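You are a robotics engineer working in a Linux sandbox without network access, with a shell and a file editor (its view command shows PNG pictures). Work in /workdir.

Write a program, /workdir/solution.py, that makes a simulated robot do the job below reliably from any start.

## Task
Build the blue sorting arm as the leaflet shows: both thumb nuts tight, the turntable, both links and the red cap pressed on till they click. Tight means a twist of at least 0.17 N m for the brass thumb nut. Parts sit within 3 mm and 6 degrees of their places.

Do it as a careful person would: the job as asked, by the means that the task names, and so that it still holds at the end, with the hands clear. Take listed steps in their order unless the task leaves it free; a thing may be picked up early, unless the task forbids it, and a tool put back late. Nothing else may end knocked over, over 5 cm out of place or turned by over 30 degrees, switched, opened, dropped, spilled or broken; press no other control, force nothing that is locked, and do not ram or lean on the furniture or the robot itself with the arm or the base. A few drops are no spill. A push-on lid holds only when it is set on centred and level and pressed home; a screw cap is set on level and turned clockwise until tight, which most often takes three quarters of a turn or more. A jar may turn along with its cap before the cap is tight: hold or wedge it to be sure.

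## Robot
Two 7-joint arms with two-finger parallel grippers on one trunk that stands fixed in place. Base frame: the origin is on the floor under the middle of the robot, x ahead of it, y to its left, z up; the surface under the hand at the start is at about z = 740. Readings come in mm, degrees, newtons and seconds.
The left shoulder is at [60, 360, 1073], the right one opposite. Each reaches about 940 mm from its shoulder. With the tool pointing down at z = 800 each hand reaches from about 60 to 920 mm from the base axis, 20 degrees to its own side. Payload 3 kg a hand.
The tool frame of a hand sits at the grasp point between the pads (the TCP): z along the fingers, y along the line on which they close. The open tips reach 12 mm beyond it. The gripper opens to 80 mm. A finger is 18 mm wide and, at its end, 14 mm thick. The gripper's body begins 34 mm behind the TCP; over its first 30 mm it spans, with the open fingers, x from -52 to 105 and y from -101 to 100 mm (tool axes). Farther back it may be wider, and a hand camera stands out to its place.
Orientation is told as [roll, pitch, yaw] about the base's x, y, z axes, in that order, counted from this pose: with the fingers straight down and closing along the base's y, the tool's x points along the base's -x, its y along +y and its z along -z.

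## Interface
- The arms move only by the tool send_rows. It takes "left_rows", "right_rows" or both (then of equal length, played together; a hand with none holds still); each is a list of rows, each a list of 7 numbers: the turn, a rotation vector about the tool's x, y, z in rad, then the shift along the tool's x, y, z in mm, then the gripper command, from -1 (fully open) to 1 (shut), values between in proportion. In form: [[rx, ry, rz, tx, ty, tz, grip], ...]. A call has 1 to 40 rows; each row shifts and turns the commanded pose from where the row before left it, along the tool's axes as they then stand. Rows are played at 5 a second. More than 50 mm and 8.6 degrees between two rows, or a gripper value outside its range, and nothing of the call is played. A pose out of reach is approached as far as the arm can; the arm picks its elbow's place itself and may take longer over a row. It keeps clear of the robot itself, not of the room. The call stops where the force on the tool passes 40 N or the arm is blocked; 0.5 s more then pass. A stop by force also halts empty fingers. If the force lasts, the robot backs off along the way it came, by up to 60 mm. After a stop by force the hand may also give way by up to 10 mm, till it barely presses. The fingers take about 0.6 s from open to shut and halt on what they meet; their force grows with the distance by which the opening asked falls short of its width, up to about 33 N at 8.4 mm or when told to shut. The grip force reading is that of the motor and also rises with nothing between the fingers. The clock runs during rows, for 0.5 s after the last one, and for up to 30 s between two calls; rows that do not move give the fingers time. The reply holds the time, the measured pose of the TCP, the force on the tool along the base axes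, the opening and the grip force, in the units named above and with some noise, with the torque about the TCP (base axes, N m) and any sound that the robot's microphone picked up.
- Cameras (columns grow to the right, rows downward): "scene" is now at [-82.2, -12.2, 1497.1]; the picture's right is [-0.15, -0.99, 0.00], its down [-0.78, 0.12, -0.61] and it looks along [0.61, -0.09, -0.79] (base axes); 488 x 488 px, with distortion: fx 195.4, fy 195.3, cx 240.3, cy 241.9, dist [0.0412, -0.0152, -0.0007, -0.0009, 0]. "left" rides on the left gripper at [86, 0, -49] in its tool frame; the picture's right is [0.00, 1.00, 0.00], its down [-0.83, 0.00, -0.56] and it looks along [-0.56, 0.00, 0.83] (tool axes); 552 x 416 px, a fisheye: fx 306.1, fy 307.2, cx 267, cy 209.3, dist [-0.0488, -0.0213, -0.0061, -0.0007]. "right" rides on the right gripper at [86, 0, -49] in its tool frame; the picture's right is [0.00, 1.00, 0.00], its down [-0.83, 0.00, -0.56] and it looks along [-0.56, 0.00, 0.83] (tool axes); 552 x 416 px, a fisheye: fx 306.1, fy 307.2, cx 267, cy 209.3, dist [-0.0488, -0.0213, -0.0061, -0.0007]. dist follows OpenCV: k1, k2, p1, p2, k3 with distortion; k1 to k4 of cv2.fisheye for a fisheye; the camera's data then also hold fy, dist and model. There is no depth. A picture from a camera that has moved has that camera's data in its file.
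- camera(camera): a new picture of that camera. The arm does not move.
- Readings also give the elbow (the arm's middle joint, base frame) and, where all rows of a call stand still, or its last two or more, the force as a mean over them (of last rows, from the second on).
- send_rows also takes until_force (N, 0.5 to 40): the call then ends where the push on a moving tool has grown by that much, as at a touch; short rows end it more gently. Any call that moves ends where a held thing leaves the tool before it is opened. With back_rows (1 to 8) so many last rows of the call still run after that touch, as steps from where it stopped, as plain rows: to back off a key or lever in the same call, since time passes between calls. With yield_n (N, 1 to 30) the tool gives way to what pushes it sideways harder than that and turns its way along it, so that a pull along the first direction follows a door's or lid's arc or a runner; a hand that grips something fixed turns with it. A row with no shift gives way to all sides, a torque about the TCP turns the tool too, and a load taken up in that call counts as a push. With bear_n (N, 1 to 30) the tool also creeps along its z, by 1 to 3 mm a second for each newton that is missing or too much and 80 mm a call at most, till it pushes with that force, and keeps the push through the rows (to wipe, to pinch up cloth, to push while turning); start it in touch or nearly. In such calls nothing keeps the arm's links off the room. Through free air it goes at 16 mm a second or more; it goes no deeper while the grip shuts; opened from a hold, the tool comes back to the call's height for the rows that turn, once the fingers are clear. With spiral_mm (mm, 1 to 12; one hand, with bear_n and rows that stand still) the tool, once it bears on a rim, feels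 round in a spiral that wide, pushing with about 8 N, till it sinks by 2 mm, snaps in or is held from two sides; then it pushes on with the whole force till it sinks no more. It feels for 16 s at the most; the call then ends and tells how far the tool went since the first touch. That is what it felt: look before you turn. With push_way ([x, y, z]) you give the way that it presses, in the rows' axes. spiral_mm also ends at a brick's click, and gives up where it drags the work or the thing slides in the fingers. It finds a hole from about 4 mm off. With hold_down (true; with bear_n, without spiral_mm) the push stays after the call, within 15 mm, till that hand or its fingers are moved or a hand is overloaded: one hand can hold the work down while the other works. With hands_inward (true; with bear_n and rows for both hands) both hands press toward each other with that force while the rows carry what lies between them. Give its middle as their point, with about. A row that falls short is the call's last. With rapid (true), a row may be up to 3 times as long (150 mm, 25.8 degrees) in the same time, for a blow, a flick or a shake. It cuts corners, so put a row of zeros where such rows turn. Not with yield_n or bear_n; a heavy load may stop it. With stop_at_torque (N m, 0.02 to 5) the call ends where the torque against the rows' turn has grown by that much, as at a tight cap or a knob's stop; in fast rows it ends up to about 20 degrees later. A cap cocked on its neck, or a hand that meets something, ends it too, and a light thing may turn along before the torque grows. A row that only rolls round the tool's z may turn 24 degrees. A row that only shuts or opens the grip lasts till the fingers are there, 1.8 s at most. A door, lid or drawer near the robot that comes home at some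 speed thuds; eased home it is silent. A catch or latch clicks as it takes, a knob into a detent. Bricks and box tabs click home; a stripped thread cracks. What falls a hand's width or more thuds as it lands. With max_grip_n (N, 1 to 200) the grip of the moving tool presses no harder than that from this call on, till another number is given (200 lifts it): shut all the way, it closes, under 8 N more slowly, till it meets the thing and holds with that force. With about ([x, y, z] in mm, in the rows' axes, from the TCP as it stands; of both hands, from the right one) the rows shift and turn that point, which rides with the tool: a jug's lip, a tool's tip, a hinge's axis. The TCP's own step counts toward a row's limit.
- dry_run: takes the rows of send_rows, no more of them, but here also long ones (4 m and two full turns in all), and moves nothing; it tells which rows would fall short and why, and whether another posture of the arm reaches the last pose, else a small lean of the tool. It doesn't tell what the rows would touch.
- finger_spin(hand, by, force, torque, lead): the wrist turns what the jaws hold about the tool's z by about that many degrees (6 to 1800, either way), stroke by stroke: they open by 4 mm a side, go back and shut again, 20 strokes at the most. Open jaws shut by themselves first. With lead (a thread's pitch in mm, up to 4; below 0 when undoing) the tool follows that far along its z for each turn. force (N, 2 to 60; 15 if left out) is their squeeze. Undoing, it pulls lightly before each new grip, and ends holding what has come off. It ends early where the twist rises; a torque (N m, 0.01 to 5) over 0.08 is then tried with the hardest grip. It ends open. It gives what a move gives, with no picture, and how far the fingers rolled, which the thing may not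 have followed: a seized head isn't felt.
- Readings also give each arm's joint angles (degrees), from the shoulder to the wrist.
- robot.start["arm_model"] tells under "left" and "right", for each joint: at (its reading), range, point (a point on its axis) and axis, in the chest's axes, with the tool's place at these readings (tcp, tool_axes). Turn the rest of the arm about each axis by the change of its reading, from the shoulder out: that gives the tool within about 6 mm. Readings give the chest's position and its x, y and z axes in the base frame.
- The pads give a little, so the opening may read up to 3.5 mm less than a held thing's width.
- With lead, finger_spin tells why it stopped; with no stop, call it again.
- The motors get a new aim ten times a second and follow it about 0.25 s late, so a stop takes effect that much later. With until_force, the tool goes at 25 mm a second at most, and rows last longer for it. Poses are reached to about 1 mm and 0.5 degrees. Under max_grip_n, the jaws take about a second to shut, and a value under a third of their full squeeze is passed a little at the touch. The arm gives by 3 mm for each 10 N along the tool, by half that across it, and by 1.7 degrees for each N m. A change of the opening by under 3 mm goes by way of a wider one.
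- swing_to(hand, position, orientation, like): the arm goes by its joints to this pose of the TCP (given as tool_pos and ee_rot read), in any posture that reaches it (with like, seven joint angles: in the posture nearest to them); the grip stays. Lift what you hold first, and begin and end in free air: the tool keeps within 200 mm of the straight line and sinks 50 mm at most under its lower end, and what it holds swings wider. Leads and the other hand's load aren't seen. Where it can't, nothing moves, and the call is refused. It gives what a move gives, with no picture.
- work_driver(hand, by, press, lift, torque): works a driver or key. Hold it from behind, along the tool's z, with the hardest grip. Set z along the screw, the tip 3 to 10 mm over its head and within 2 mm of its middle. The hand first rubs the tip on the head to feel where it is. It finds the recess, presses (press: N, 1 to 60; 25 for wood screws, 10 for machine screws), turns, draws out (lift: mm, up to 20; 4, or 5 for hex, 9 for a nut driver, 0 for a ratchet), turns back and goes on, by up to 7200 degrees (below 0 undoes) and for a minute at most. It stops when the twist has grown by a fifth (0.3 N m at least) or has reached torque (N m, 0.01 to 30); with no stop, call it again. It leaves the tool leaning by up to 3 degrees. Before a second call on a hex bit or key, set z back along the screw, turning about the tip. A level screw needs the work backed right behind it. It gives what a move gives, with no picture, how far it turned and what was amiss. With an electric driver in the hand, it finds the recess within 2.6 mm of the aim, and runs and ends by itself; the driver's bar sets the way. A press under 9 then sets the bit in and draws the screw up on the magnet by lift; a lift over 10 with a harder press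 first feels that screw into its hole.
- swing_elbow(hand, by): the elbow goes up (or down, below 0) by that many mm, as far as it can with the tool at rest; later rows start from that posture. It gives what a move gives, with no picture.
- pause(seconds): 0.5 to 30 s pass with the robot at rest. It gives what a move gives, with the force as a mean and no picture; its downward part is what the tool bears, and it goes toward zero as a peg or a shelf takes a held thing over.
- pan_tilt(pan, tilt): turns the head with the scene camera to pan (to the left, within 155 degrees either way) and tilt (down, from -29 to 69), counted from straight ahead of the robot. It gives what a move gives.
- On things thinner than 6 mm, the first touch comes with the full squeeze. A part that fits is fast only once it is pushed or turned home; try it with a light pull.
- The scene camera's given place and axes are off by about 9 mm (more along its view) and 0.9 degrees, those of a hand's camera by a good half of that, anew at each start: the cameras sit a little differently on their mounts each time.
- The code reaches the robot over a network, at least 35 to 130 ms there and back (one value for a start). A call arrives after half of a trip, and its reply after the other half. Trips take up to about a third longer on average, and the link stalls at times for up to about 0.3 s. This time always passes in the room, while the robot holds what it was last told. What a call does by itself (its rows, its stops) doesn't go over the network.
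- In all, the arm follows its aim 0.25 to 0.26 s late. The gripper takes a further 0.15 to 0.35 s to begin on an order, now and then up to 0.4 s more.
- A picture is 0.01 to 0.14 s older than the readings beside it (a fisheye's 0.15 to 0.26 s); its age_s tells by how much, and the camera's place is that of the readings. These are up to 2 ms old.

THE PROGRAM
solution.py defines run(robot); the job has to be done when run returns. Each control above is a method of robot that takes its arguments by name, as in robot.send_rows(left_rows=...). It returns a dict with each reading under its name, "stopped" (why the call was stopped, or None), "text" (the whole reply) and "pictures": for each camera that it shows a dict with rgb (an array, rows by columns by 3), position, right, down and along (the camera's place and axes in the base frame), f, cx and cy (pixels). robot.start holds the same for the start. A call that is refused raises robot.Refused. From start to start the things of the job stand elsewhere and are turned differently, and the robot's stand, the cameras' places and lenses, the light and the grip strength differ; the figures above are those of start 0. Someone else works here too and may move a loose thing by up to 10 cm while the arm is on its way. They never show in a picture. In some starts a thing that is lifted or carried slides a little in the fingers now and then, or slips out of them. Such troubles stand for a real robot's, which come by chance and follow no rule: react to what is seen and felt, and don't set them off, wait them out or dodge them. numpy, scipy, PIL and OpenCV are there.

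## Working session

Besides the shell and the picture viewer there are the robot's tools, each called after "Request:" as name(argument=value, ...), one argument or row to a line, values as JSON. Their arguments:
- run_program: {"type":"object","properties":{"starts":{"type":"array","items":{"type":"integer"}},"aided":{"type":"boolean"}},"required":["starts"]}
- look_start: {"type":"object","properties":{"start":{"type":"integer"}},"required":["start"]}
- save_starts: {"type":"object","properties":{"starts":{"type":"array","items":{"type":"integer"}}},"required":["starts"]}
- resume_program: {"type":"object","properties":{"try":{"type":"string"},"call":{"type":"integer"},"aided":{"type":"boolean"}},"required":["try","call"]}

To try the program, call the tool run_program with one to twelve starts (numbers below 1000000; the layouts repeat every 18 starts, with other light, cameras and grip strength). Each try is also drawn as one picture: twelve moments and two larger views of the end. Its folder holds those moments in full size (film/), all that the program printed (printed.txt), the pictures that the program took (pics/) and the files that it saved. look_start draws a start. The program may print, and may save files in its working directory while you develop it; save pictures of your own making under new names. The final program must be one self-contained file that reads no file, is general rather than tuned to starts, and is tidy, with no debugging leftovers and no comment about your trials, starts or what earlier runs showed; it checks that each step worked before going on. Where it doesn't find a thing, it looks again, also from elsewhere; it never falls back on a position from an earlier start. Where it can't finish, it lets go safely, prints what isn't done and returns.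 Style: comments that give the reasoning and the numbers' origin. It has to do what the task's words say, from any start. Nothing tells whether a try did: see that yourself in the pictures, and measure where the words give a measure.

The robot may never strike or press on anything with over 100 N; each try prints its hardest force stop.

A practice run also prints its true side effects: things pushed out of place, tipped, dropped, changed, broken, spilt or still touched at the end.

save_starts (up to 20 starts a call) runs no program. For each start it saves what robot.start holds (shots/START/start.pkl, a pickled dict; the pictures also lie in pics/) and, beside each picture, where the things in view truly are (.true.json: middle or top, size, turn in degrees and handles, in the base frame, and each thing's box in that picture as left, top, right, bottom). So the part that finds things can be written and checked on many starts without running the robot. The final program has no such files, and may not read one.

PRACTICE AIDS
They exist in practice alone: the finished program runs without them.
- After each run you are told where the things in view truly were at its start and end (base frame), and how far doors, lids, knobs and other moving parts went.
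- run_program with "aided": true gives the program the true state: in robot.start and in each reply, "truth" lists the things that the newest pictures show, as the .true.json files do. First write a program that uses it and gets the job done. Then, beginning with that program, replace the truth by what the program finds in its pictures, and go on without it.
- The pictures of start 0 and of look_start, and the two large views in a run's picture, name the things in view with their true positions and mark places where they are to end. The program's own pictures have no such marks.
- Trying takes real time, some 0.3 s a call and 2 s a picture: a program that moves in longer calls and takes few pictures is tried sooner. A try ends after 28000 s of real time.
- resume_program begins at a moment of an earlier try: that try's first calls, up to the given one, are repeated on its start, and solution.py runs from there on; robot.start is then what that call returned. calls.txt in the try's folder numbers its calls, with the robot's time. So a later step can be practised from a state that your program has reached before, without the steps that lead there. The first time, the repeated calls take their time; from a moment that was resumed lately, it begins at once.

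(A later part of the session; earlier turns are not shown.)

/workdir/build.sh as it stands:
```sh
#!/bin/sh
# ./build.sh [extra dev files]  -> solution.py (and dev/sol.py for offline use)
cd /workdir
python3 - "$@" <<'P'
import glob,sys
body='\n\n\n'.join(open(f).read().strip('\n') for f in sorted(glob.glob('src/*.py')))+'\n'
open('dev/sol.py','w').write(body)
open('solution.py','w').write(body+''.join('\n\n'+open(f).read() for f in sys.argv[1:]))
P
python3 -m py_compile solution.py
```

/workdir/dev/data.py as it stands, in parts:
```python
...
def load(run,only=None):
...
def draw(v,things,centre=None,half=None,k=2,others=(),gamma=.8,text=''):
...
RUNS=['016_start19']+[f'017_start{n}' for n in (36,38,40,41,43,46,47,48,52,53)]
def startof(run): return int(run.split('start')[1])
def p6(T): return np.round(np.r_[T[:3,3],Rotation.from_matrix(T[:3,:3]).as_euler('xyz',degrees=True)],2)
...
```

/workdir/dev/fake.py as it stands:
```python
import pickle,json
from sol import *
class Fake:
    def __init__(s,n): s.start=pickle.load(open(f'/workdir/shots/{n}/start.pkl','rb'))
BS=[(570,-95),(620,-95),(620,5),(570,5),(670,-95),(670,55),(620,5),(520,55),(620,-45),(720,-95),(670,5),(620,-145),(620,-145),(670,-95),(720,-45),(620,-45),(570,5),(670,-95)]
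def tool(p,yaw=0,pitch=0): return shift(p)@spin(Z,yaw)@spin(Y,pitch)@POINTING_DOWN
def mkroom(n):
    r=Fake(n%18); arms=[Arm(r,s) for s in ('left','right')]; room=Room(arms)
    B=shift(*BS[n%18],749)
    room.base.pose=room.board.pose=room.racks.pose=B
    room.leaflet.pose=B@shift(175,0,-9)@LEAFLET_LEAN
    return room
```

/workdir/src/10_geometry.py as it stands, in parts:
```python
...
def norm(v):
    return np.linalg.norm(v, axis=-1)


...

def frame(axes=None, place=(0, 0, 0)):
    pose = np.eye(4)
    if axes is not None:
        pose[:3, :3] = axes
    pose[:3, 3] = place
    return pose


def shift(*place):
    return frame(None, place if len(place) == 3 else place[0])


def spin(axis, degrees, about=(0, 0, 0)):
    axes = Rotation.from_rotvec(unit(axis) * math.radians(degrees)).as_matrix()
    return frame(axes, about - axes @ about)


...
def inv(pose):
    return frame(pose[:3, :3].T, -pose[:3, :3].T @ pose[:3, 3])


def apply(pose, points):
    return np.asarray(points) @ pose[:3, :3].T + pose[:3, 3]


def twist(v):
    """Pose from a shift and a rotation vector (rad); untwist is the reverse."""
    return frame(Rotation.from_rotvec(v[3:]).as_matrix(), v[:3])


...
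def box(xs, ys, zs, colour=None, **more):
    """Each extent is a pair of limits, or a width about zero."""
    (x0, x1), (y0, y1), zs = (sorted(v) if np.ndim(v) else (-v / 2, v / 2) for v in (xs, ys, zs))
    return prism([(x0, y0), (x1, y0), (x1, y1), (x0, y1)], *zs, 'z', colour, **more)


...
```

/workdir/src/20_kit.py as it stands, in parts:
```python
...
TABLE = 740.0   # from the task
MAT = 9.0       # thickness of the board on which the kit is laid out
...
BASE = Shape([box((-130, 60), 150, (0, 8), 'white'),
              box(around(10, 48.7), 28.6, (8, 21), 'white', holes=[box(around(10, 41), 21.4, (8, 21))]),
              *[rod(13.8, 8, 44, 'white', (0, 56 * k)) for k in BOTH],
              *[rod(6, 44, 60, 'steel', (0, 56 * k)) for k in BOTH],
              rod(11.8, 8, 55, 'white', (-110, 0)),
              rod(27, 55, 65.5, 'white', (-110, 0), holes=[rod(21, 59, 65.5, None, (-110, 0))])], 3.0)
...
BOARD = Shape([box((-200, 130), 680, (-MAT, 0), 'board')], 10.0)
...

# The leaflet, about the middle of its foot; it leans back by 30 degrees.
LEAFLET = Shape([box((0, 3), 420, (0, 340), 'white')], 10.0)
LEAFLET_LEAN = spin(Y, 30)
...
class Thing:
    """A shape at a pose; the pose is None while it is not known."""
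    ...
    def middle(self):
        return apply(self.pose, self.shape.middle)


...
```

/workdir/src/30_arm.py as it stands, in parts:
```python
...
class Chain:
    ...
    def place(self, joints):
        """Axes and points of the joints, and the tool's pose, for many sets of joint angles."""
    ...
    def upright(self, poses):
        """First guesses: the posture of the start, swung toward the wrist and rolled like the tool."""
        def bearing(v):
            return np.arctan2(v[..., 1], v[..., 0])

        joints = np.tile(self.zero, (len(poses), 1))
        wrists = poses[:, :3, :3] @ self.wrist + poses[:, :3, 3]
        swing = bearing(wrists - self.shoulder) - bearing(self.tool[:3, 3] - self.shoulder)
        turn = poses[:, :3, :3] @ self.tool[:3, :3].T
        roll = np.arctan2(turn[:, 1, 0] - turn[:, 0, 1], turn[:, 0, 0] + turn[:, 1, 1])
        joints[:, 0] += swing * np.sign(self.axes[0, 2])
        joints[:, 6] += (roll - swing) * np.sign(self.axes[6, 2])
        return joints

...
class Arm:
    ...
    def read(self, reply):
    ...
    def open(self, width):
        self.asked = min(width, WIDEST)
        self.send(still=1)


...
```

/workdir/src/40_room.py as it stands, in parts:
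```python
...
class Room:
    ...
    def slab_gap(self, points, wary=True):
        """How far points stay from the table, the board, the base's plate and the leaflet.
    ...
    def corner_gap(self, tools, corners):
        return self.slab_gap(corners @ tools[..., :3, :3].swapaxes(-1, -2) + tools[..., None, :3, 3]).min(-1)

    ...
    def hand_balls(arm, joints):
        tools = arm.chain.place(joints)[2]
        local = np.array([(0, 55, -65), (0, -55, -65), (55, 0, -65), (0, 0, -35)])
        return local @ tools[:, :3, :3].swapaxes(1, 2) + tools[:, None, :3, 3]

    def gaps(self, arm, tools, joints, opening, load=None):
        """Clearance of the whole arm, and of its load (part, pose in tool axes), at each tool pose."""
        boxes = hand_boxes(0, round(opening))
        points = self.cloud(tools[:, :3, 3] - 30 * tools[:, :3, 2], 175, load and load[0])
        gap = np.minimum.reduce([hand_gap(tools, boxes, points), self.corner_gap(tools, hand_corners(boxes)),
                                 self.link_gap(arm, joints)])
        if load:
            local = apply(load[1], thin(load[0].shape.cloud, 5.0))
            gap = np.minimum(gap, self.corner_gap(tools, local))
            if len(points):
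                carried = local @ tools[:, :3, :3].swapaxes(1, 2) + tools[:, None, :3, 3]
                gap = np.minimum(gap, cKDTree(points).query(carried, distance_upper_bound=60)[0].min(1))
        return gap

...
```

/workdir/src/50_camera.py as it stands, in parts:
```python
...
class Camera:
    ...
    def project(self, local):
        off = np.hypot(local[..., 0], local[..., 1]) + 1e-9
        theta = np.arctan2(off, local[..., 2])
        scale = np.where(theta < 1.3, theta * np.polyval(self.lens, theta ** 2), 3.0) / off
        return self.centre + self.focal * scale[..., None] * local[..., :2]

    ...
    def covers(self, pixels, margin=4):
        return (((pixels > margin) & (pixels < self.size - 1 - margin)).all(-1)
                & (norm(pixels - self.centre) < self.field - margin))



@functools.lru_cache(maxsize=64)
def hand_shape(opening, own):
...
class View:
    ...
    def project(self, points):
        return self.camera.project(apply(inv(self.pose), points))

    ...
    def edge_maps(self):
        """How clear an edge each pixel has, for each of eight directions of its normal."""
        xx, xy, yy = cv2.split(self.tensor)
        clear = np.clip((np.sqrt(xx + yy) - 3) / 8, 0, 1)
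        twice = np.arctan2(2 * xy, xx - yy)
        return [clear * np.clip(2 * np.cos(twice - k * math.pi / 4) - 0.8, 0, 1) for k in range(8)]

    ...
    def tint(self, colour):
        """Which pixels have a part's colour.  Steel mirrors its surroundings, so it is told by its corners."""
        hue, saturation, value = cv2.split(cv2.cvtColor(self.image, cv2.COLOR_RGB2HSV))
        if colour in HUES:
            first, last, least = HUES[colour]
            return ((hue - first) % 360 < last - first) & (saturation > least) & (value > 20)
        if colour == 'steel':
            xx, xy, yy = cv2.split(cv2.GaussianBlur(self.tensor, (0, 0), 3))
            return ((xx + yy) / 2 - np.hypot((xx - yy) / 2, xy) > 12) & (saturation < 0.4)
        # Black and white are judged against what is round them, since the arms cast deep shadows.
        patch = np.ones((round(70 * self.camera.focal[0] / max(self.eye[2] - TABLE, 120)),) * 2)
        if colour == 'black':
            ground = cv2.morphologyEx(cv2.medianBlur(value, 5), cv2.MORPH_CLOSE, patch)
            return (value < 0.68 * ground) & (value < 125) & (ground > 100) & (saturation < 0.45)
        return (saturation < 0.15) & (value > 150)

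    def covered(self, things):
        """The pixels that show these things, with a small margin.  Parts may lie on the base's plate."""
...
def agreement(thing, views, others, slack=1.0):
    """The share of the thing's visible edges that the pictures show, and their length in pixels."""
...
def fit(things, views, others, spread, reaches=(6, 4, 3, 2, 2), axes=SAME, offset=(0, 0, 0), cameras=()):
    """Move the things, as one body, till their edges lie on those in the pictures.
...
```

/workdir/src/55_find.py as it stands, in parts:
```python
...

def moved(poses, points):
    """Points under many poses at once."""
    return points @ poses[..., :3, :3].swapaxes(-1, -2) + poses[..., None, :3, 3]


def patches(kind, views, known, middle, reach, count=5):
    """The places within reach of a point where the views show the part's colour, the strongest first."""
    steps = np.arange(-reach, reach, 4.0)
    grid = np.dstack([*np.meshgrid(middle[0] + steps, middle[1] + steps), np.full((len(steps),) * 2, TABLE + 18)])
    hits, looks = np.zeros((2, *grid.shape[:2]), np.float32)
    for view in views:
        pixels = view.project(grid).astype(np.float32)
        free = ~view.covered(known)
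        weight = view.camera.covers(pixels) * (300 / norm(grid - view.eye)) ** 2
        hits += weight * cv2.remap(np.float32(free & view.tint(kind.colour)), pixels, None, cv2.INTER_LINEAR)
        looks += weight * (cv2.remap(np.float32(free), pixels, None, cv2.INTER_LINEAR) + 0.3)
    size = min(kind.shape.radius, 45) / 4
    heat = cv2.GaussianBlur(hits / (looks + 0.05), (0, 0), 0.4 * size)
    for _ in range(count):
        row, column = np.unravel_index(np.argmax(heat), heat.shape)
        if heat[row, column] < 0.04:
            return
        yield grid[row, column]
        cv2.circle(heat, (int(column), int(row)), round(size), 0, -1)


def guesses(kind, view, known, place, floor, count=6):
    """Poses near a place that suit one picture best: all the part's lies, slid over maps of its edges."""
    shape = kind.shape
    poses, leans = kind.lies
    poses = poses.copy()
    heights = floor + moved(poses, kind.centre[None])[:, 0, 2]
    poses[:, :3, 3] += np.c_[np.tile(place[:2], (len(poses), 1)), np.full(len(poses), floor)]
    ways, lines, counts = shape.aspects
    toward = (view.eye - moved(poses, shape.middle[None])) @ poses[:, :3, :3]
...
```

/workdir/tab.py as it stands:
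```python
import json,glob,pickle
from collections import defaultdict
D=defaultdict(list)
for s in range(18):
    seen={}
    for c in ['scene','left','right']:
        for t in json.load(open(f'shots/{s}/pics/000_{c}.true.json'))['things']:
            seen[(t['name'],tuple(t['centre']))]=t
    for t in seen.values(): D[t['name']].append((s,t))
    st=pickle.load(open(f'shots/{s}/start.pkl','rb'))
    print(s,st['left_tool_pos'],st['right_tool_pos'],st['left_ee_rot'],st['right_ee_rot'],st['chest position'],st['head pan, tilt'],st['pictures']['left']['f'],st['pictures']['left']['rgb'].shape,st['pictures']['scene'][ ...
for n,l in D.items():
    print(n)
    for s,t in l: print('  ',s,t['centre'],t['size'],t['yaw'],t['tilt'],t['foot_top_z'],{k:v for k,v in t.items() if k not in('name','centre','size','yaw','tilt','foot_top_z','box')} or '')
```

View /workdir/start0/pics/000_scene.png

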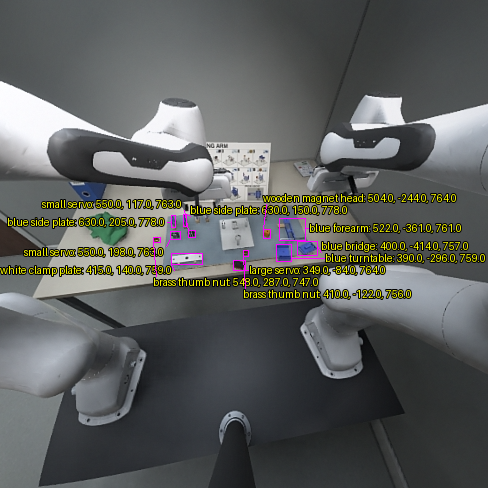

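View /workdir/v/l3.png

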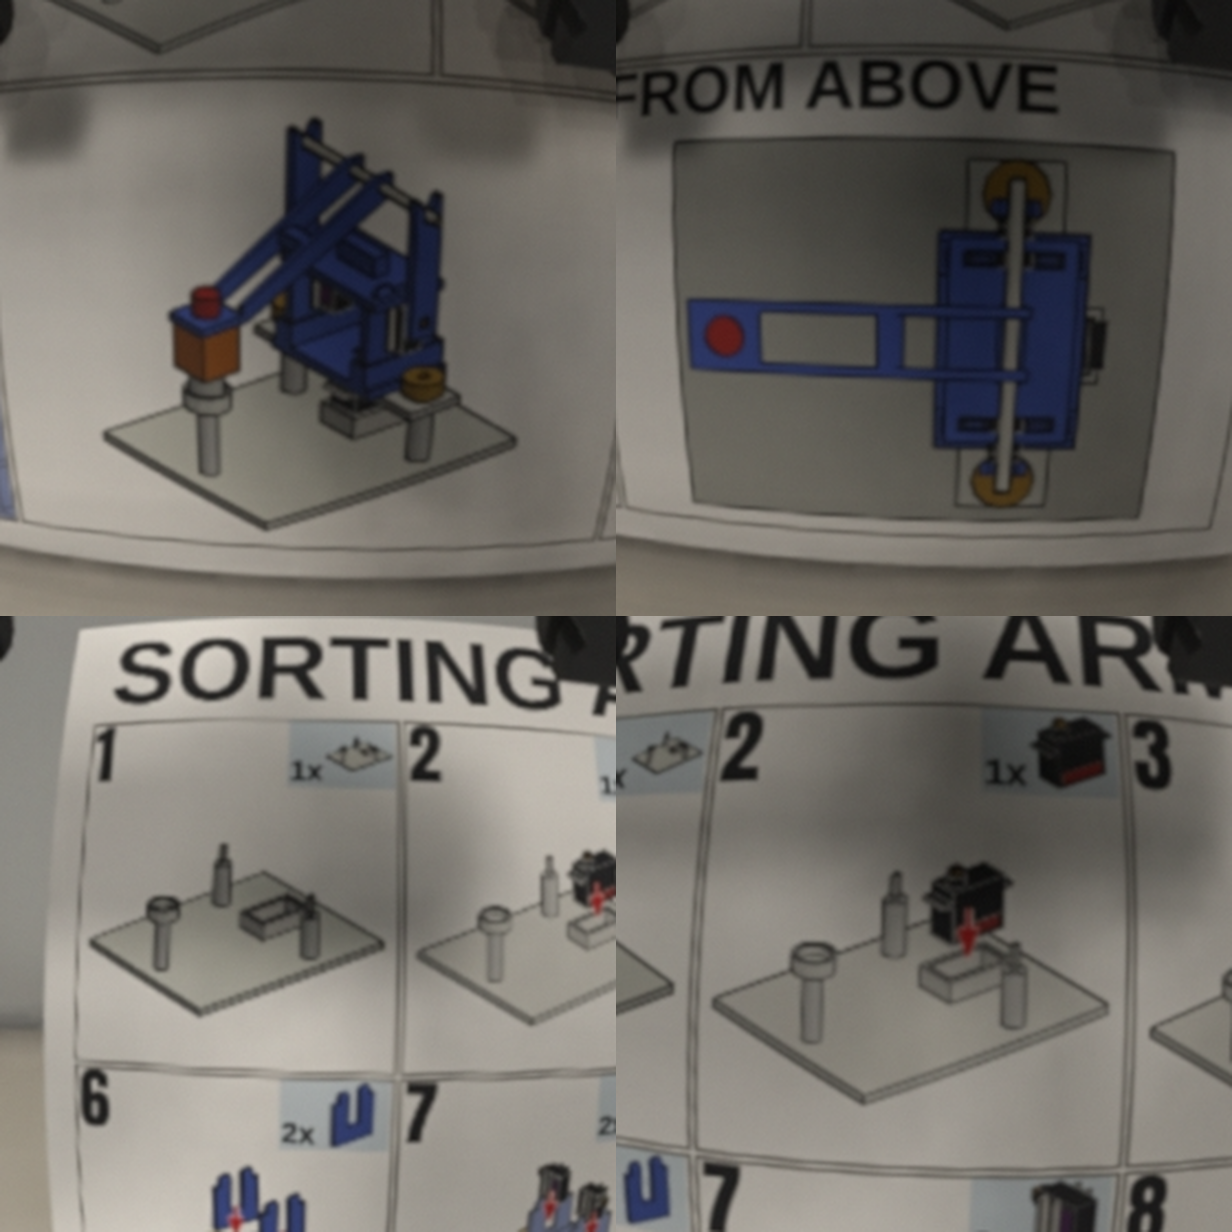

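```bash
cd /workdir && python3 tab.py | awk '/^[a-z]/{p=($0!~/side plate|clamp|link|small/)} p' | grep -v "^[0-9]" | tail -n +20 | cut -c1-90 | awk '{ if ($0 ~ /^[a-z]/) {print} else {gsub(/[][,]/,""); print $1,$2,$3,$4,"yaw",$8,"tilt",$9} }' | paste -sd'|' | fold -w 4000
```

```text
blue bridge|0 400.0 -414.0 757.0 yaw 109.0 tilt 0|1 431.0 -347.0 757.0 yaw -101.0 tilt 0|2 510.0 -329.0 757.0 yaw 90.0 tilt 0|3 406.0 -244.0 757.0 yaw -179.0 tilt 0|4 472.0 -439.0 757.0 yaw 80.0 tilt 11|5 472.0 -218.0 757.0 yaw 132.0 tilt 0|6 508.0 -315.0 757.0 yaw 14.0 tilt 0|7 394.0 -258.0 757.0 yaw -96.0 tilt 0|8 472.0 -340.0 757.0 yaw 105.0 tilt 0|9 611.0 -364.0 757.0 yaw -115.0 tilt 0|10 503.0 -260.0 757.0 yaw 28.0 tilt 0|11 429.0 -351.0 757.0 yaw 144.0 tilt 0|12 488.0 -495.0 756.0 yaw 85.0 tilt 10|13 545.0 -362.0 757.0 yaw 59.0 tilt 0|14 624.0 -369.0 757.0 yaw 18.0 tilt 0|15 418.0 -372.0 757.0 yaw 52.0 tilt 12|16 469.0 -334.0 757.0 yaw -9.0 tilt 0|17 572.0 -399.0 757.0 yaw 107.0 tilt 0|round electromagnet|0 609.0 -260.0 780.0 yaw -106.0 tilt 0|1 399.0 -251.0 772.0 yaw 156.0 tilt 0|2 391.0 -273.0 772.0 yaw -121.0 tilt 0|3 332.0 -293.0 772.0 yaw -52.0 tilt 0|4 678.0 35.0 780.0 yaw -64.0 tilt 0|5 607.0 -278.0 780.0 yaw -2.0 tilt 0|6 388.0 -72.0 772.0 yaw 29.0 tilt 0|7 646.0 -110.0 780.0 yaw 135.0 tilt 0|8 443.0 -174.0 780.0 yaw -117.0 tilt 0|9 555.0 -129.0 780.0 yaw 30.0 tilt 0|10 459.0 -339.0 772.0 yaw -81.0 tilt 0|11 421.0 -107.0 780.0 yaw 5.0 tilt 0|12 402.0 -203.0 772.0 yaw 77.0 tilt 0|13 491.0 -82.0 780.0 yaw 147.0 tilt 0|14 599.0 75.0 780.0 yaw -63.0 tilt 0|15 455.0 -5.0 780.0 yaw 73.0 tilt 0|16 355.0 16.0 772.0 yaw -112.0 tilt 0|17 498.0 -429.0 780.0 yaw 85.0 tilt 0|wooden magnet head|0 504.0 -244.0 764.0 yaw -39.0 tilt 0|1 535.0 -386.0 764.0 yaw 70.0 tilt 0|2 431.0 -349.0 760.0 yaw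 -144.0 tilt 19|3 333.0 107.0 753.0 yaw -1.0 tilt 90|4 660.0 -220.0 764.0 yaw -90.0 tilt 0|5 576.0 -198.0 764.0 yaw 134.0 tilt 0|6 486.0 130.0 764.0 yaw -131.0 tilt 0|7 326.0 165.0 764.0 yaw -76.0 tilt 0|8 393.0 6.0 755.0 yaw 49.0 tilt 0|9 493.0 -114.0 755.0 yaw 87.0 tilt 0|10 452.0 -166.0 759.0 yaw -126.0 tilt 26|11 535.0 -434.0 764.0 yaw -102.0 tilt 0|12 565.0 -477.0 764.0 yaw -139.0 tilt 0|13 660.0 -220.0 764.0 yaw -90.0 tilt 0|14 495.0 -350.0 755.0 yaw 33.0 tilt 0|15 505.0 -403.0 755.0 yaw 97.0 tilt 0|16 574.0 -136.0 764.0 yaw 96.0 tilt 0|17 584.0 16.0 764.0 yaw 3.0 tilt 0|blue forearm|0 522.0 -361.0 761.0 yaw 87.0 tilt 25|1 651.0 -330.0 786.0 yaw -90.0 tilt 0|2 651.0 -230.0 786.0 yaw -90.0 tilt 0|3 601.0 -230.0 786.0 yaw -90.0 tilt 0|4 669.0 -441.0 761.0 yaw -162.0 tilt 32|5 701.0 -180.0 786.0 yaw -90.0 tilt 0|6 641.0 -330.0 761.0 yaw 8.0 tilt 25|7 551.0 -180.0 786.0 yaw -90.0 tilt 0|8 651.0 -280.0 786.0 yaw -90.0 tilt 0|9 751.0 -330.0 786.0 yaw -90.0 tilt 0|10 701.0 -230.0 786.0 yaw -90.0 tilt 0|11 651.0 -380.0 786.0 yaw -90.0 tilt 0|12 651.0 -380.0 786.0 yaw -90.0 tilt 0|13 701.0 -330.0 786.0 yaw -90.0 tilt 0|14 768.0 -380.0 761.0 yaw -97.0 tilt 25|15 651.0 -280.0 786.0 yaw -90.0 tilt 0|16 601.0 -230.0 786.0 yaw -90.0 tilt 0|17 701.0 -330.0 786.0 yaw -90.0 tilt 0|brass thumb nut|0 548.0 287.0 747.0 yaw 15.0 tilt 0|0 410.0 -122.0 756.0 yaw 180.0 tilt 0|1 583.0 30.0 756.0 yaw 5.0 tilt 0|1 469.0 16.0 756.0 yaw 94.0 tilt 0|2 539.0 195.0 756.0 yaw -167.0 tilt 0|2 421.0 45.0 756.0 yaw -177.0 tilt 0|3 410.0 8.0 756.0 yaw 164.0 tilt 0|3 547.0 157.0 756.0 yaw 172.0 tilt 0|4 456.0 136.0 747.0 yaw -84.0 tilt 0|4 462.0 -70.0 751.0 yaw 46.0 tilt 57|5 671.0 183.0 756.0 yaw -160.0 tilt 0|5 733.0 411.0 747.0 yaw 114.0 tilt 0|6 572.0 158.0 756.0 yaw -19.0 tilt 0|6 546.0 390.0 747.0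 yaw 55.0 tilt 0|7 309.0 315.0 749.0 yaw -6.0 tilt 24|7 307.0 101.0 752.0 yaw -88.0 tilt 90|8 422.0 255.0 756.0 yaw 179.0 tilt 0|8 728.0 -8.0 756.0 yaw -141.0 tilt 0|9 584.0 288.0 747.0 yaw 101.0 tilt 0|9 512.0 2.0 751.0 yaw -108.0 tilt 53|10 461.0 160.0 749.0 yaw 145.0 tilt 20|10 574.0 412.0 747.0 yaw -28.0 tilt 0|11 559.0 114.0 756.0 yaw -54.0 tilt 0|11 394.0 -41.0 747.0 yaw -105.0 tilt 0|12 576.0 9.0 756.0 yaw 68.0 tilt 0|12 410.0 -134.0 749.0 yaw -117.0 tilt 20|13 536.0 261.0 747.0 yaw -62.0 tilt 0|13 570.0 153.0 756.0 yaw -54.0 tilt 0|14 878.0 201.0 747.0 yaw -125.0 tilt 0|14 496.0 165.0 747.0 yaw 160.0 tilt 0|15 412.0 -1.0 751.0 yaw 154.0 tilt 51|15 447.0 -107.0 756.
0 yaw -114.0 tilt 0|16 556.0 353.0 751.0 yaw 163.0 tilt 48|16 487.0 163.0 756.0 yaw 26.0 tilt 0|17 447.0 -91.0 747.0 yaw 142.0 tilt 0|17 511.0 -87.0 756.0 yaw -20.0 tilt 0|blue turntable|0 390.0 -296.0 759.0 yaw -8.0 tilt 0|1 470.0 -240.0 759.0 yaw -90.0 tilt 0|2 446.0 -31.0 759.0 yaw -94.0 tilt 0|3 419.0 -157.0 759.0 yaw 91.0 tilt 0|4 534.0 -278.0 759.0 yaw 165.0 tilt 0|5 520.0 -90.0 759.0 yaw -90.0 tilt 0|6 490.0 -159.0 759.0 yaw -95.0 tilt 0|7 324.0 -164.0 759.0 yaw -174.0 tilt 0|8 460.0 -233.0 759.0 yaw -6.0 tilt 0|9 544.0 -236.0 759.0 yaw -172.0 tilt 0|10 520.0 -140.0 759.0 yaw -90.0 tilt 0|11 430.0 -212.0 759.0 yaw 111.0 tilt 0|12 530.0 -319.0 759.0 yaw 72.0 tilt 0|13 546.0 -231.0 759.0 yaw 107.0 tilt 0|14 526.0 -146.0 759.0 yaw 125.0 tilt 0|15 431.0 -186.0 759.0 yaw 28.0 tilt 0|16 376.0 -137.0 759.0 yaw -93.0 tilt 0|17 464.0 -243.0 758.0 yaw -89.0 tilt 16|red end cap|0 664.0 -156.0 756.0 yaw 36.0 tilt 0|1 542.0 21.0 756.0 yaw -162.0 tilt 0|2 442.0 -187.0 756.0 yaw -16.0 tilt 0|3 339.0 -37.0 747.0 yaw -168.0 tilt 0|4 611.0 32.0 756.0 yaw 65.0 tilt 0|5 572.0 -249.0 756.0 yaw -68.0 tilt 0|6 710.0 46.0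 756.0 yaw 165.0 tilt 0|7 307.0 -246.0 747.0 yaw 61.0 tilt 0|8 443.0 -13.0 756.0 yaw 140.0 tilt 0|9 557.0 -90.0 756.0 yaw 44.0 tilt 0|10 823.0 -173.0 747.0 yaw 60.0 tilt 180|11 671.0 -474.0 756.0 yaw -135.0 tilt 0|12 391.0 -299.0 747.0 yaw -125.0 tilt 0|13 446.0 -256.0 747.0 yaw -97.0 tilt 0|14 639.0 -264.0 756.0 yaw -93.0 tilt 0|15 544.0 -227.0 756.0 yaw 6.0 tilt 0|16 357.0 142.0 748.0 yaw -85.0 tilt 87|17 725.0 -220.0 756.0 yaw -90.0 tilt 0
```

```bash
cd /workdir && cat dev/put.py; grep -n "spiral\|finger_spin\|bear" -B2 -A4 dev/t2.py dev/t3.py dev/xbase.py | cut -c1-220 | head -70; grep -h "spin\|rolled" runs/010_start1/printed.txt | cut -c1-260 | head
```

```text
def put(A,T,names,up=14,press=0,fmax=30,w=None,spiral=3,bear=6):
    A.go(shift(0,0,up+50)@T,shift(0,0,up)@T); A.settle(shift(0,0,up)@T)
    A.tr(*names)
    A.by([0,0,-up-3],step=2,until_force=3,tag='touch')
    log('   rest',round(A.pose[2,3]-T[2,3],1))
    if spiral and A.pose[2,3]-T[2,3]>2: A.send(A.still(),'spiral',bear_n=bear,spiral_mm=spiral)
    if press: A.tr(*names); A.press([0,0,-1.5],press,fmax)
    if w: A.open(w); A.by([0,0,60],step=15); A.tr(*names)
dev/t3.py:1:def put(A,T,names,up=14,press=0,fmax=30,w=None,spiral=3,bear=6):
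dev/t3.py-2-    A.go(shift(0,0,up+50)@T,shift(0,0,up)@T); A.settle(shift(0,0,up)@T)
dev/t3.py-3-    A.tr(*names)
dev/t3.py-4-    A.by([0,0,-up-3],step=2,until_force=3,tag='touch')
dev/t3.py-5-    log('   rest',round(A.pose[2,3]-T[2,3],1))
dev/t3.py:6:    if spiral and A.pose[2,3]-T[2,3]>2: A.send(A.still(),'spiral',bear_n=bear,spiral_mm=spiral)
dev/t3.py-7-    if press: A.tr(*names); A.press([0,0,-1.5],press,fmax)
dev/t3.py-8-    if w: A.open(w); A.by([0,0,60],step=15); A.tr(*names)
dev/t3.py-9-def run(robot):
dev/t3.py-10-    L,R=Arm(robot,'left'),Arm(robot,'right')
```

```bash
cd /workdir && grep -n "def still" -A2 dev/xbase.py; grep -rh "finger_spin" runs/01[0-2]*/calls.txt | cut -c1-260 | head -5; grep -h "spiral" runs/013*/calls.txt | cut -c1-260 | head -2; ls runs/010_start1; grep -h -i "roll\|spin" runs/010_start1/log.txt | cut -c1-300 | head
```

```text
40:    def still(s,n=2): return [[0]*6+[s.g]]*n
41-    def pick(s,T,w,up=70):
42-        s.g=1-(w+14)/40; s.go(shift(0,0,up)@T,shift(0,0,15)@T); s.go(T,step=8); s.settle(T,.5,3); s.open(0); s.by([0,0,up],step=20,tag='lifted')
95 167.9 s finger_spin
98 220.6 s finger_spin
101 273.0 s finger_spin
109 305.4 s finger_spin
112 347.2 s finger_spin
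calls.txt
film
film.png
log.txt
pics
printed.txt
solution.py
spin 305.4 [617.6, -36.7, 812.0] [0.0, 1.5, -83.9] F [-0.1, 0.33, 0.04] T [-0.01, 0.01, -0.01] o 36.5 0.1 the twist at the wrist rose to the torque asked for {'fingers rolled': 142.0, 'strokes': 3}
fingers rolled: 142.0
spin 347.2 [617.1, -37.6, 813.2] [-0.4, 1.0, -126.3] F [0.06, 0.09, 0.09] T [0.02, -0.02, -0.03] o 36.8 0.1 the twist at the wrist rose to the torque asked for {'fingers rolled': 284.0, 'strokes': 5}
fingers rolled: 284.0
```

```bash
cd /workdir && grep -n "finger_spin" runs/01[0-2]_start1/solution.py | cut -c1-260; grep -h "spin" runs/010_start1/log.txt runs/009_start1/log.txt | cut -c1-230 | head -8
```

```text
runs/010_start1/solution.py:203:        L.last=robot.finger_spin(hand='left',by=360,torque=.25,lead=1.0); L.show('spin'); L.g=1-L.last['left_opening']/40
spin 305.4 [617.6, -36.7, 812.0] [0.0, 1.5, -83.9] F [-0.1, 0.33, 0.04] T [-0.01, 0.01, -0.01] o 36.5 0.1 the twist at the wrist rose to the torque asked for {'fingers rolled': 142.0, 'strokes': 3}
spin 347.2 [617.1, -37.6, 813.2] [-0.4, 1.0, -126.3] F [0.06, 0.09, 0.09] T [0.02, -0.02, -0.03] o 36.8 0.1 the twist at the wrist rose to the torque asked for {'fingers rolled': 284.0, 'strokes': 5}
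```

```bash
cd /workdir && python3 - <<'P'
import re
p='src/55_find.py'; s=open(p).read()
old=s[s.index("def patches("):s.index("def guesses(")]
new='''def plan_view(colour, views, known, middle, reach, height):
    """A level grid of 4 mm cells round a point, and for each cell the share of the views that show a colour there."""
    steps = np.arange(-reach, reach, 4.0)
    grid = np.dstack([*np.meshgrid(middle[0] + steps, middle[1] + steps), np.full((len(steps),) * 2, height)])
    hits, looks = np.zeros((2, *grid.shape[:2]), np.float32)
    for view in views:
        pixels = view.project(grid).astype(np.float32)
        free = ~view.covered(known)
        weight = view.camera.covers(pixels) * (300 / norm(grid - view.eye)) ** 2
        hits += weight * cv2.remap(np.float32(free & view.tint(colour)), pixels, None, cv2.INTER_LINEAR)
        looks += weight * (cv2.remap(np.float32(free), pixels, None, cv2.INTER_LINEAR) + 0.3)
    return grid, hits / (looks + 0.05)


def peaks(heat, spacing, count, least):
    """Cells (row, column) with the highest values, down to a fifth of the best."""
    least = max(least, 0.2 * heat.max())
    for _ in range(count):
        row, column = np.unravel_index(np.argmax(heat), heat.shape)
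        if heat[row, column] >= least:
            yield row, column
            cv2.circle(heat, (int(column), int(row)), round(spacing), 0, -1)


def patches(kind, views, known, board, middle, reach, floor):
    """The places within reach of a point where the views show the part's colour, the strongest first."""
    grid, shares = plan_view(kind.colour, views, known, middle, reach, floor + 9)
    # The table ends some 40 mm before the board, and the dark floor beyond must not outweigh a black part.
    local = apply(inv(board), grid) - BOARD.middle
    shares[(abs(local[..., 0] - 20) > 240) | (abs(local[..., 1]) > 520)] *= 0.25
    size = min(kind.shape.radius, 45) / 4
    return [grid[cell] for cell in peaks(cv2.GaussianBlur(shares, (0, 0), 0.4 * size), size, 7, 0.04)]


def seek_base(views):
    """The base's pose, or None: its plate is a white oblong with the darker board all round it."""
    grid, shares = plan_view('white', views, [], (600, 0), 560, TABLE + MAT + 8)
    plate = BASE.bodies[0].corners
    yaws = range(0, 180, 10)
    cells = np.dstack([*np.meshgrid(*[np.arange(-160, 161, 4.0)] * 2), np.zeros((81, 81))])
    scores = []
    for yaw in yaws:
        out = (abs(apply(spin(Z, -yaw), cells)) - np.ptp(plate, axis=0) / 2)[..., :2].max(2)
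        inner, ring = out < -8, (out > 8) & (out < 28)
        scores.append(cv2.filter2D(shares, -1, np.float32(inner / inner.sum() - ring / ring.sum())))
    found = [(0.45, None)]
    for cell in peaks(np.max(scores, 0), 20, 3, 0.1):
        for over in (0, 180):
            turn = spin(Z, yaws[np.argmax([s[cell] for s in scores])] + over)
            base = Thing(BASE, shift(*grid[cell][:2], TABLE + MAT) @ turn @ shift(-plate.mean(0) * (1, 1, 0)))
            fit([base], views, [], (20, 20, 10, 1, 1, 10), (20, 16, 12, 8, 6, 4, 3, 2, 2))
            found.append((agreement(base, views, [], 1.5)[0], base.pose))
    pose = max(found, key=lambda f: f[0])[1]
    return None if pose is None else shift(*pose[:2, 3], TABLE + MAT) @ spin(Z, bearing(pose[:3, 0]))


def seek_leaflet(views, board):
    """The leaflet's pose: its foot is the first long edge behind the board.  Unseen, it is taken to be right there."""
    feet = np.array([[board @ shift(x, 0, -MAT) @ spin(Z, yaw) for yaw in np.arange(-15, 15.1, 0.75)]
                     for x in np.arange(BOARD.high[0] + 16, 300, 2)])
    points = moved(feet, np.linspace(-150, 150, 40)[:, None] * Y)
    hits, looks = np.zeros((2, *feet.shape[:2]))
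    for view in views:
        pixels = view.project(points.reshape(len(points), -1, 3)).astype(np.float32)
        seen = view.camera.covers(pixels) * cv2.remap(np.float32(~view.covered([])), pixels, None, cv2.INTER_NEAREST)
        clear = seen * cv2.remap(np.max(view.edge_maps(), 0), pixels, None, cv2.INTER_LINEAR)
        hits, looks = (total + v.reshape(points.shape[:3]).sum(2) for total, v in ((hits, clear), (looks, seen)))
    scores = hits / (looks + 10)
    row = np.argmax(scores.max(1) > max(0.75 * scores.max(), 0.3))
    return feet[row, scores[row].argmax() if row else 20] @ shift(-3, 0, 0) @ LEAFLET_LEAN


'''
s=s.replace(old,new); open(p,'w').write(s)

p='src/10_geometry.py'; s=open(p).read()
s=s.replace('''def frame(axes''','''def bearing(v):
    return np.degrees(np.arctan2(v[..., 1], v[..., 0]))


def frame(axes''')
s=s.replace('''def twist(v):''','''def moved(poses, points):
    """Points under many poses at once."""
    return points @ poses[..., :3, :3].swapaxes(-1, -2) + poses[..., None, :3, 3]


def twist(v):''')
open(p,'w').write(s)
p='src/55_find.py'; s=open(p).read()
s=s.replace('''def moved(poses, points):
    """Points under many poses at once."""
    return points @ poses[..., :3, :3].swapaxes(-1, -2) + poses[..., None, :3, 3]


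''','')
open(p,'w').write(s)
p='src/30_arm.py'; s=open(p).read()
s=s.replace('''        def bearing(v):
            return np.arctan2(v[..., 1], v[..., 0])

''','')
s=s.replace("swing = bearing(wrists - self.shoulder) - bearing(self.tool[:3, 3] - self.shoulder)","swing = np.radians(bearing(wrists - self.shoulder) - bearing(self.tool[:3, 3] - self.shoulder))")
open(p,'w').write(s)
p='src/20_kit.py'; s=open(p).read()
s=s.replace("box((0, 3), 420, (0, 340), 'white')","box((0, 3), 480, (0, 340), 'white')")
s=s.replace("# The leaflet, about the middle of its foot; it leans back by 30 degrees.","# The leaflet, about the middle of its foot, with 30 mm to spare on each side; it leans back by 30 degrees.")
open(p,'w').write(s)
p='src/40_room.py'; s=open(p).read()
s=s.replace("return self.slab_gap(corners @ tools[..., :3, :3].swapaxes(-1, -2) + tools[..., None, :3, 3]).min(-1)","return self.slab_gap(moved(tools, corners)).min(-1)")
s=s.replace("""        tools = arm.chain.place(joints)[2]
        local = np.array([(0, 55, -65), (0, -55, -65), (55, 0, -65), (0, 0, -35)])
        return local @ tools[:, :3, :3].swapaxes(1, 2) + tools[:, None, :3, 3]""","""        return moved(arm.chain.place(joints)[2], np.array([(0, 55, -65), (0, -55, -65), (55, 0, -65), (0, 0, -35)]))""")
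s=s.replace("""                carried = local @ tools[:, :3, :3].swapaxes(1, 2) + tools[:, None, :3, 3]
                gap = np.minimum(gap, cKDTree(points).query(carried, distance_upper_bound=60)[0].min(1))""","""                gap = np.minimum(gap, cKDTree(points).query(moved(tools, local), distance_upper_bound=60)[0].min(1))""")
open(p,'w').write(s)
p='src/50_camera.py'; s=open(p).read()
s=s.replace("self.field - margin))\n\n\n\n","self.field - margin))\n\n\n")
open(p,'w').write(s)
P
./build.sh && cd dev && cat > b1.py <<'P'
from data import *
for run in RUNS:
    V=load(run,only=range(0,40)); B=np.array(BS[startof(run)%18])
    out=[]
    for v in [v for v in V if v and v.tag=='first']:
        t=time.time(); p=seek_base([v]); 
        out.append(None if p is None else (np.round(p[:2,3]-B,1).tolist(), round(float(bearing(p[:3,0])),1), round(float((inv(p)@seek_leaflet([v],p))[0,3])), round(time.time()-t,1)))
    print(run[-2:],out)
P
python3 b1.py
```

```text
19 [([2.9, 1.8], 0.0, 181, 0.6), None]
36 [([-8.1, 2.5], 0.0, 201, 0.5), ([-8.3, -9.7], -0.2, 205, 0.6)]
38 [([-4.9, -4.3], -0.4, 169, 0.6), ([-3.9, -9.9], -0.4, 143, 0.6)]
40 [([-2.7, 6.9], 0.1, 143, 0.5), ([-3.9, -1.7], -179.9, 195, 0.6)]
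41 [([-144.4, 252.6], -174.5, 143, 0.5)]
43 [([-1.3, -3.3], 0.2, 187, 0.5)]
46 [None, ([-2.7, -2.3], -0.5, 143, 0.5)]
47 [([-4.8, -2.0], 0.6, 143, 0.6), ([6.2, -1.9], 0.3, 155, 0.6)]
48 [None, None]
52 [None, ([2.4, 2.3], 0.1, 179, 0.5)]
53 [None, None]
```

```bash
cd /workdir/dev && cat > b2.py <<'P'
from data import *
ims=[]
for run in [r for r in RUNS if startof(r) in (41,48,53,46)]:
    V=load(run,only=range(0,40)); 
    v=[v for v in V if v and v.tag=='first'][0]
    grid_,sh=plan_view('white',[v],[],(600,0),560,757)
    ims+=[cv2.resize(v.rgb,(414,312)),cv2.resize(np.dstack([v.tint('white')*np.uint8(255)]*3),(414,312)),cv2.resize(np.dstack([np.uint8(sh*255)]*3),(312,312))]
grid(ims,'../v/a.png',3)
P
python3 b2.py
```

```text
(no output)
```

View /workdir/v/a.png

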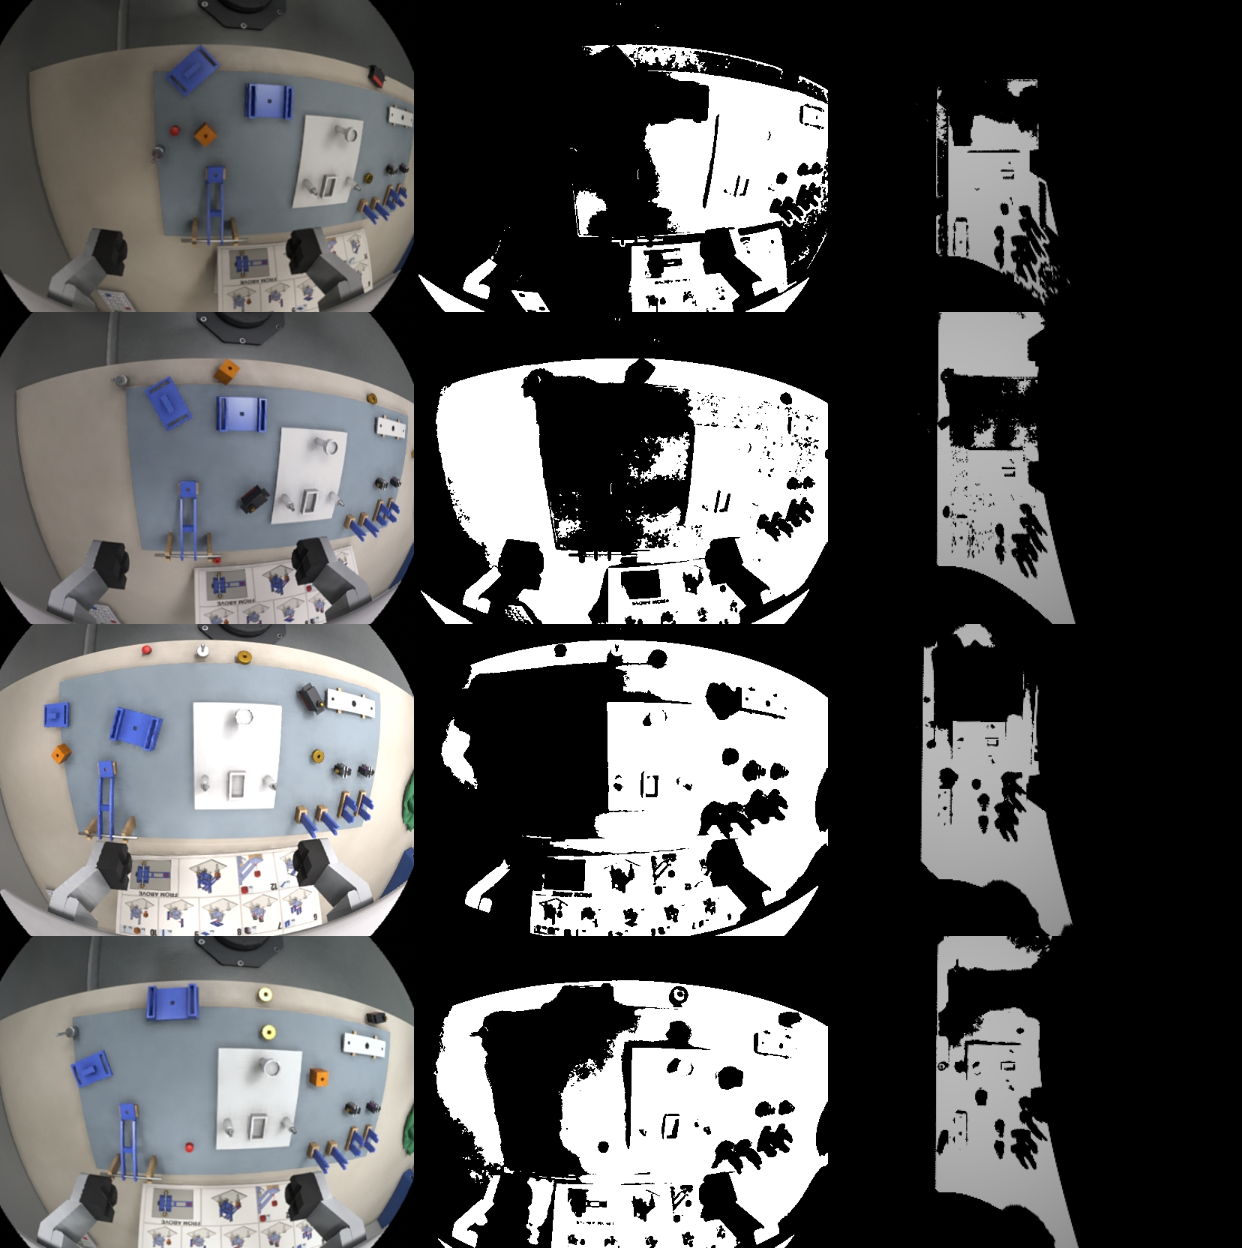

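```bash
cd /workdir && python3 - <<'P'
p='src/55_find.py'; s=open(p).read()
s=s.replace('''def plan_view(colour, views, known, middle, reach, height):
    """A level grid of 4 mm cells round a point, and for each cell the share of the views that show a colour there."""''','''def plan_view(layer, views, known, middle, reach, height):
    """A level grid of 4 mm cells round a point, and for each cell the mean of what layer(view) shows there."""''')
s=s.replace("np.float32(free & view.tint(colour))","np.float32(free * layer(view))")
s=s.replace("plan_view(kind.colour, views,","plan_view(lambda view: view.tint(kind.colour), views,")
old=s[s.index("def seek_base("):s.index("    found = [(0.45, None)]")]
new='''def seek_base(views):
    """The base's pose, or None.  Its plate is an oblong that is brighter in red than the bluish board on all sides."""
    grid, red = plan_view(lambda view: view.image[..., 0], views, [], (600, 0), 560, TABLE + MAT + 8)
    plate = BASE.bodies[0].corners
    yaws = range(0, 180, 10)
    cells = np.dstack([*np.meshgrid(*[np.arange(-160, 161, 4.0)] * 2), np.zeros((81, 81))])
    scores = []
    for yaw in yaws:
        local = apply(spin(Z, -yaw), cells)[..., :2] / np.ptp(plate, axis=0)[:2] * 2
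        out, steps = abs(local).max(2), []
        for side in (local[..., 0], -local[..., 0], local[..., 1], -local[..., 1]):
            inner, outer = (cv2.filter2D(red, -1, np.float32(strip / strip.sum())) + 20
                            for middle in (0.82, 1.18) for strip in [(side == out) & (abs(out - middle) < 0.12)])
            steps.append(np.clip(np.log(inner / outer), -0.1, 0.3))
        scores.append(np.mean(steps, 0))
'''
s=s.replace(old,new).replace("peaks(np.max(scores, 0), 20, 3, 0.1)","peaks(np.max(scores, 0), 20, 4, 0.05)")
open(p,'w').write(s)
p='src/50_camera.py'; s=open(p).read()
s=s.replace("        return (saturation < 0.15) & (value > 150)\n","""        red = cv2.medianBlur(np.ascontiguousarray(self.image[..., 0]), 5)
        return (red > 1.1 * cv2.morphologyEx(red, cv2.MORPH_OPEN, patch)) & (saturation < 0.2)
""")
open(p,'w').write(s)
P
./build.sh && cd dev && python3 b1.py
```

```text
19 [([2.9, 1.8], 0.0, 181, 1.0), ([1.9, -10.6], 0.2, 165, 0.9)]
36 [([-8.1, 2.5], 0.0, 201, 0.9), ([-8.3, -9.7], -0.2, 205, 0.9)]
38 [([-4.9, -4.3], -0.4, 169, 1.0), ([-3.9, -9.9], -0.4, 143, 1.0)]
40 [([-2.7, 6.9], 0.1, 143, 1.0), ([-3.4, -2.9], 0.1, 143, 0.9)]
41 [([-0.2, 6.8], 0.1, 143, 0.9)]
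43 [([-1.3, -3.3], 0.2, 187, 1.0)]
46 [([2.9, 4.8], 0.3, 143, 1.0), ([-2.7, -2.3], -0.5, 143, 0.9)]
47 [([-4.8, -2.0], 0.6, 143, 0.9), ([6.2, -1.9], 0.3, 155, 0.9)]
48 [([-4.6, 8.6], 0.5, 165, 1.0), ([-3.9, -1.6], -0.4, 175, 1.0)]
52 [None, None]
53 [([0.6, -0.9], 0.2, 143, 0.9), ([0.0, 0.4], 0.0, 143, 0.9)]
```

```bash
cd /workdir/dev && cat > b2.py <<'P'
from data import *
import sol
ims=[]
V=load('017_start52',only=range(0,40))
_a=sol.agreement
def ag(t,v,o,s):
    r=_a(t,v,o,s); print(p6(t.pose),np.round(r,2)); ims.append(draw(v[0],[t],k=.7)); return r
sol.agreement=ag
for v in [v for v in V if v and v.tag=='first']:
    print(seek_base([v]) is None)
grid(ims[:2]+ims[-8:][:2],'../v/a.png',2)
P
python3 b2.py
```

```text
[823.89 174.68 744.59  -0.05   0.1    8.08] [  0.34 823.28]
[ 751.26  171.57  751.25   -0.01    0.17 -171.08] [  0.32 854.46]
[771.04 402.68 752.57  -0.06   0.07  13.73] [  0.11 522.77]
[ 703.58  386.02  752.67    0.12   -0.05 -165.98] [  0.13 606.06]
[736.57 277.02 743.67   0.16  -0.06 177.56] [  0.24 811.16]
[806.98 270.53 744.88  -0.14   0.01  -3.37] [  0.26 784.49]
[784.93 471.88 753.52   0.04  -0.02 168.7 ] [  0.05 462.72]
[850.17 458.7  752.53  -0.03   0.02 -10.38] [  0.06 432.98]
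True
[ 774.78 -273.47  746.33   -0.05    0.02   87.28] [  0.23 606.03]
[ 770.87 -350.8   745.85    0.26   -0.05  -93.34] [  0.21 623.91]
[ 862.07 -405.28  763.16   -0.02   -0.18    7.96] [  0.1  385.04]
[ 777.35 -413.74  755.21   -0.02   -0.04 -172.78] [  0.22 344.2 ]
[797.78 296.01 748.67   0.06  -0.09  42.72] [   0.1  1202.34]
[ 725.27  262.65  750.61    0.     -0.01 -138.77] [   0.15 1241.36]
[756.81 569.17 747.97  -0.06  -0.08 100.49] [  0.12 848.59]
[764.25 498.71 745.73  -0.03   0.04 -79.72] [  0.09 887.89]
True
```

```bash
cd /workdir && python3 - <<'P'
p='src/55_find.py'; s=open(p).read()
s=s.replace("""            inner, outer = (cv2.filter2D(red, -1, np.float32(strip / strip.sum())) + 20
""","""            inner, outer = (cv2.filter2D(red, -1, np.float32(strip / strip.sum())) + 1
""")
s=s.replace("steps.append(np.clip(np.log(inner / outer), -0.1, 0.3))","steps.append(np.clip(np.log(inner / outer), -0.2, 0.2) * (outer > 0.45 * inner))")
s=s.replace("""    return grid, hits / (looks + 0.05)""","""    return grid, hits / (looks + 0.02)""")
s=s.replace("""    grid, red = plan_view(lambda view: view.image[..., 0], views, [], (600, 0), 560, TABLE + MAT + 8)
""","""    (grid, red), (_, seen) = (plan_view(layer, views, [], (600, 0), 560, TABLE + MAT + 8)
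                              for layer in (lambda view: view.image[..., 0], lambda view: 1))
""")
s=s.replace("""            inner, outer = (cv2.filter2D(red, -1, np.float32(strip / strip.sum())) + 1
                            for middle in (0.82, 1.18) for strip in [(side == out) & (abs(out - middle) < 0.12)])
            steps.append(np.clip(np.log(inner / outer), -0.2, 0.2) * (outer > 0.45 * inner))
""","""            (inner, a), (outer, b) = ([cv2.filter2D(layer, -1, np.float32(strip / strip.sum())) + 1e-3 for layer in (red, seen)]
                                      for middle in (0.82, 1.18) for strip in [(side == out) & (abs(out - middle) < 0.12)])
            steps.append(np.clip(np.log(inner / a * b / outer), -0.25, 0.25) * (np.minimum(a, b) > 0.25))
""")
open(p,'w').write(s)
P
./build.sh && cd dev && python3 b1.py
```

```text
19 [None, ([1.9, -10.6], 0.2, 165, 1.4)]
36 [None, ([-8.3, -9.7], -0.2, 205, 1.4)]
38 [([-4.3, -9.6], -4.5, 167, 1.4), None]
40 [([-2.7, 6.9], 0.1, 143, 1.3), ([-3.4, -2.9], 0.1, 143, 1.4)]
41 [([-0.2, 6.8], 0.1, 143, 1.4)]
43 [([-1.3, -3.3], 0.2, 187, 1.4)]
46 [([2.9, 4.8], 0.3, 143, 1.5), None]
47 [([-74.9, -2.7], -179.4, 173, 1.5), ([6.2, -1.9], 0.3, 157, 1.5)]
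48 [([-4.6, 8.6], 0.5, 165, 1.5), ([-3.9, -1.7], -0.4, 175, 1.5)]
52 [([6.7, -10.6], -0.3, 171, 1.4), ([2.4, 2.3], 0.1, 179, 1.5)]
53 [([0.6, -0.9], 0.2, 143, 1.5), ([0.0, 0.4], 0.0, 143, 1.4)]
```

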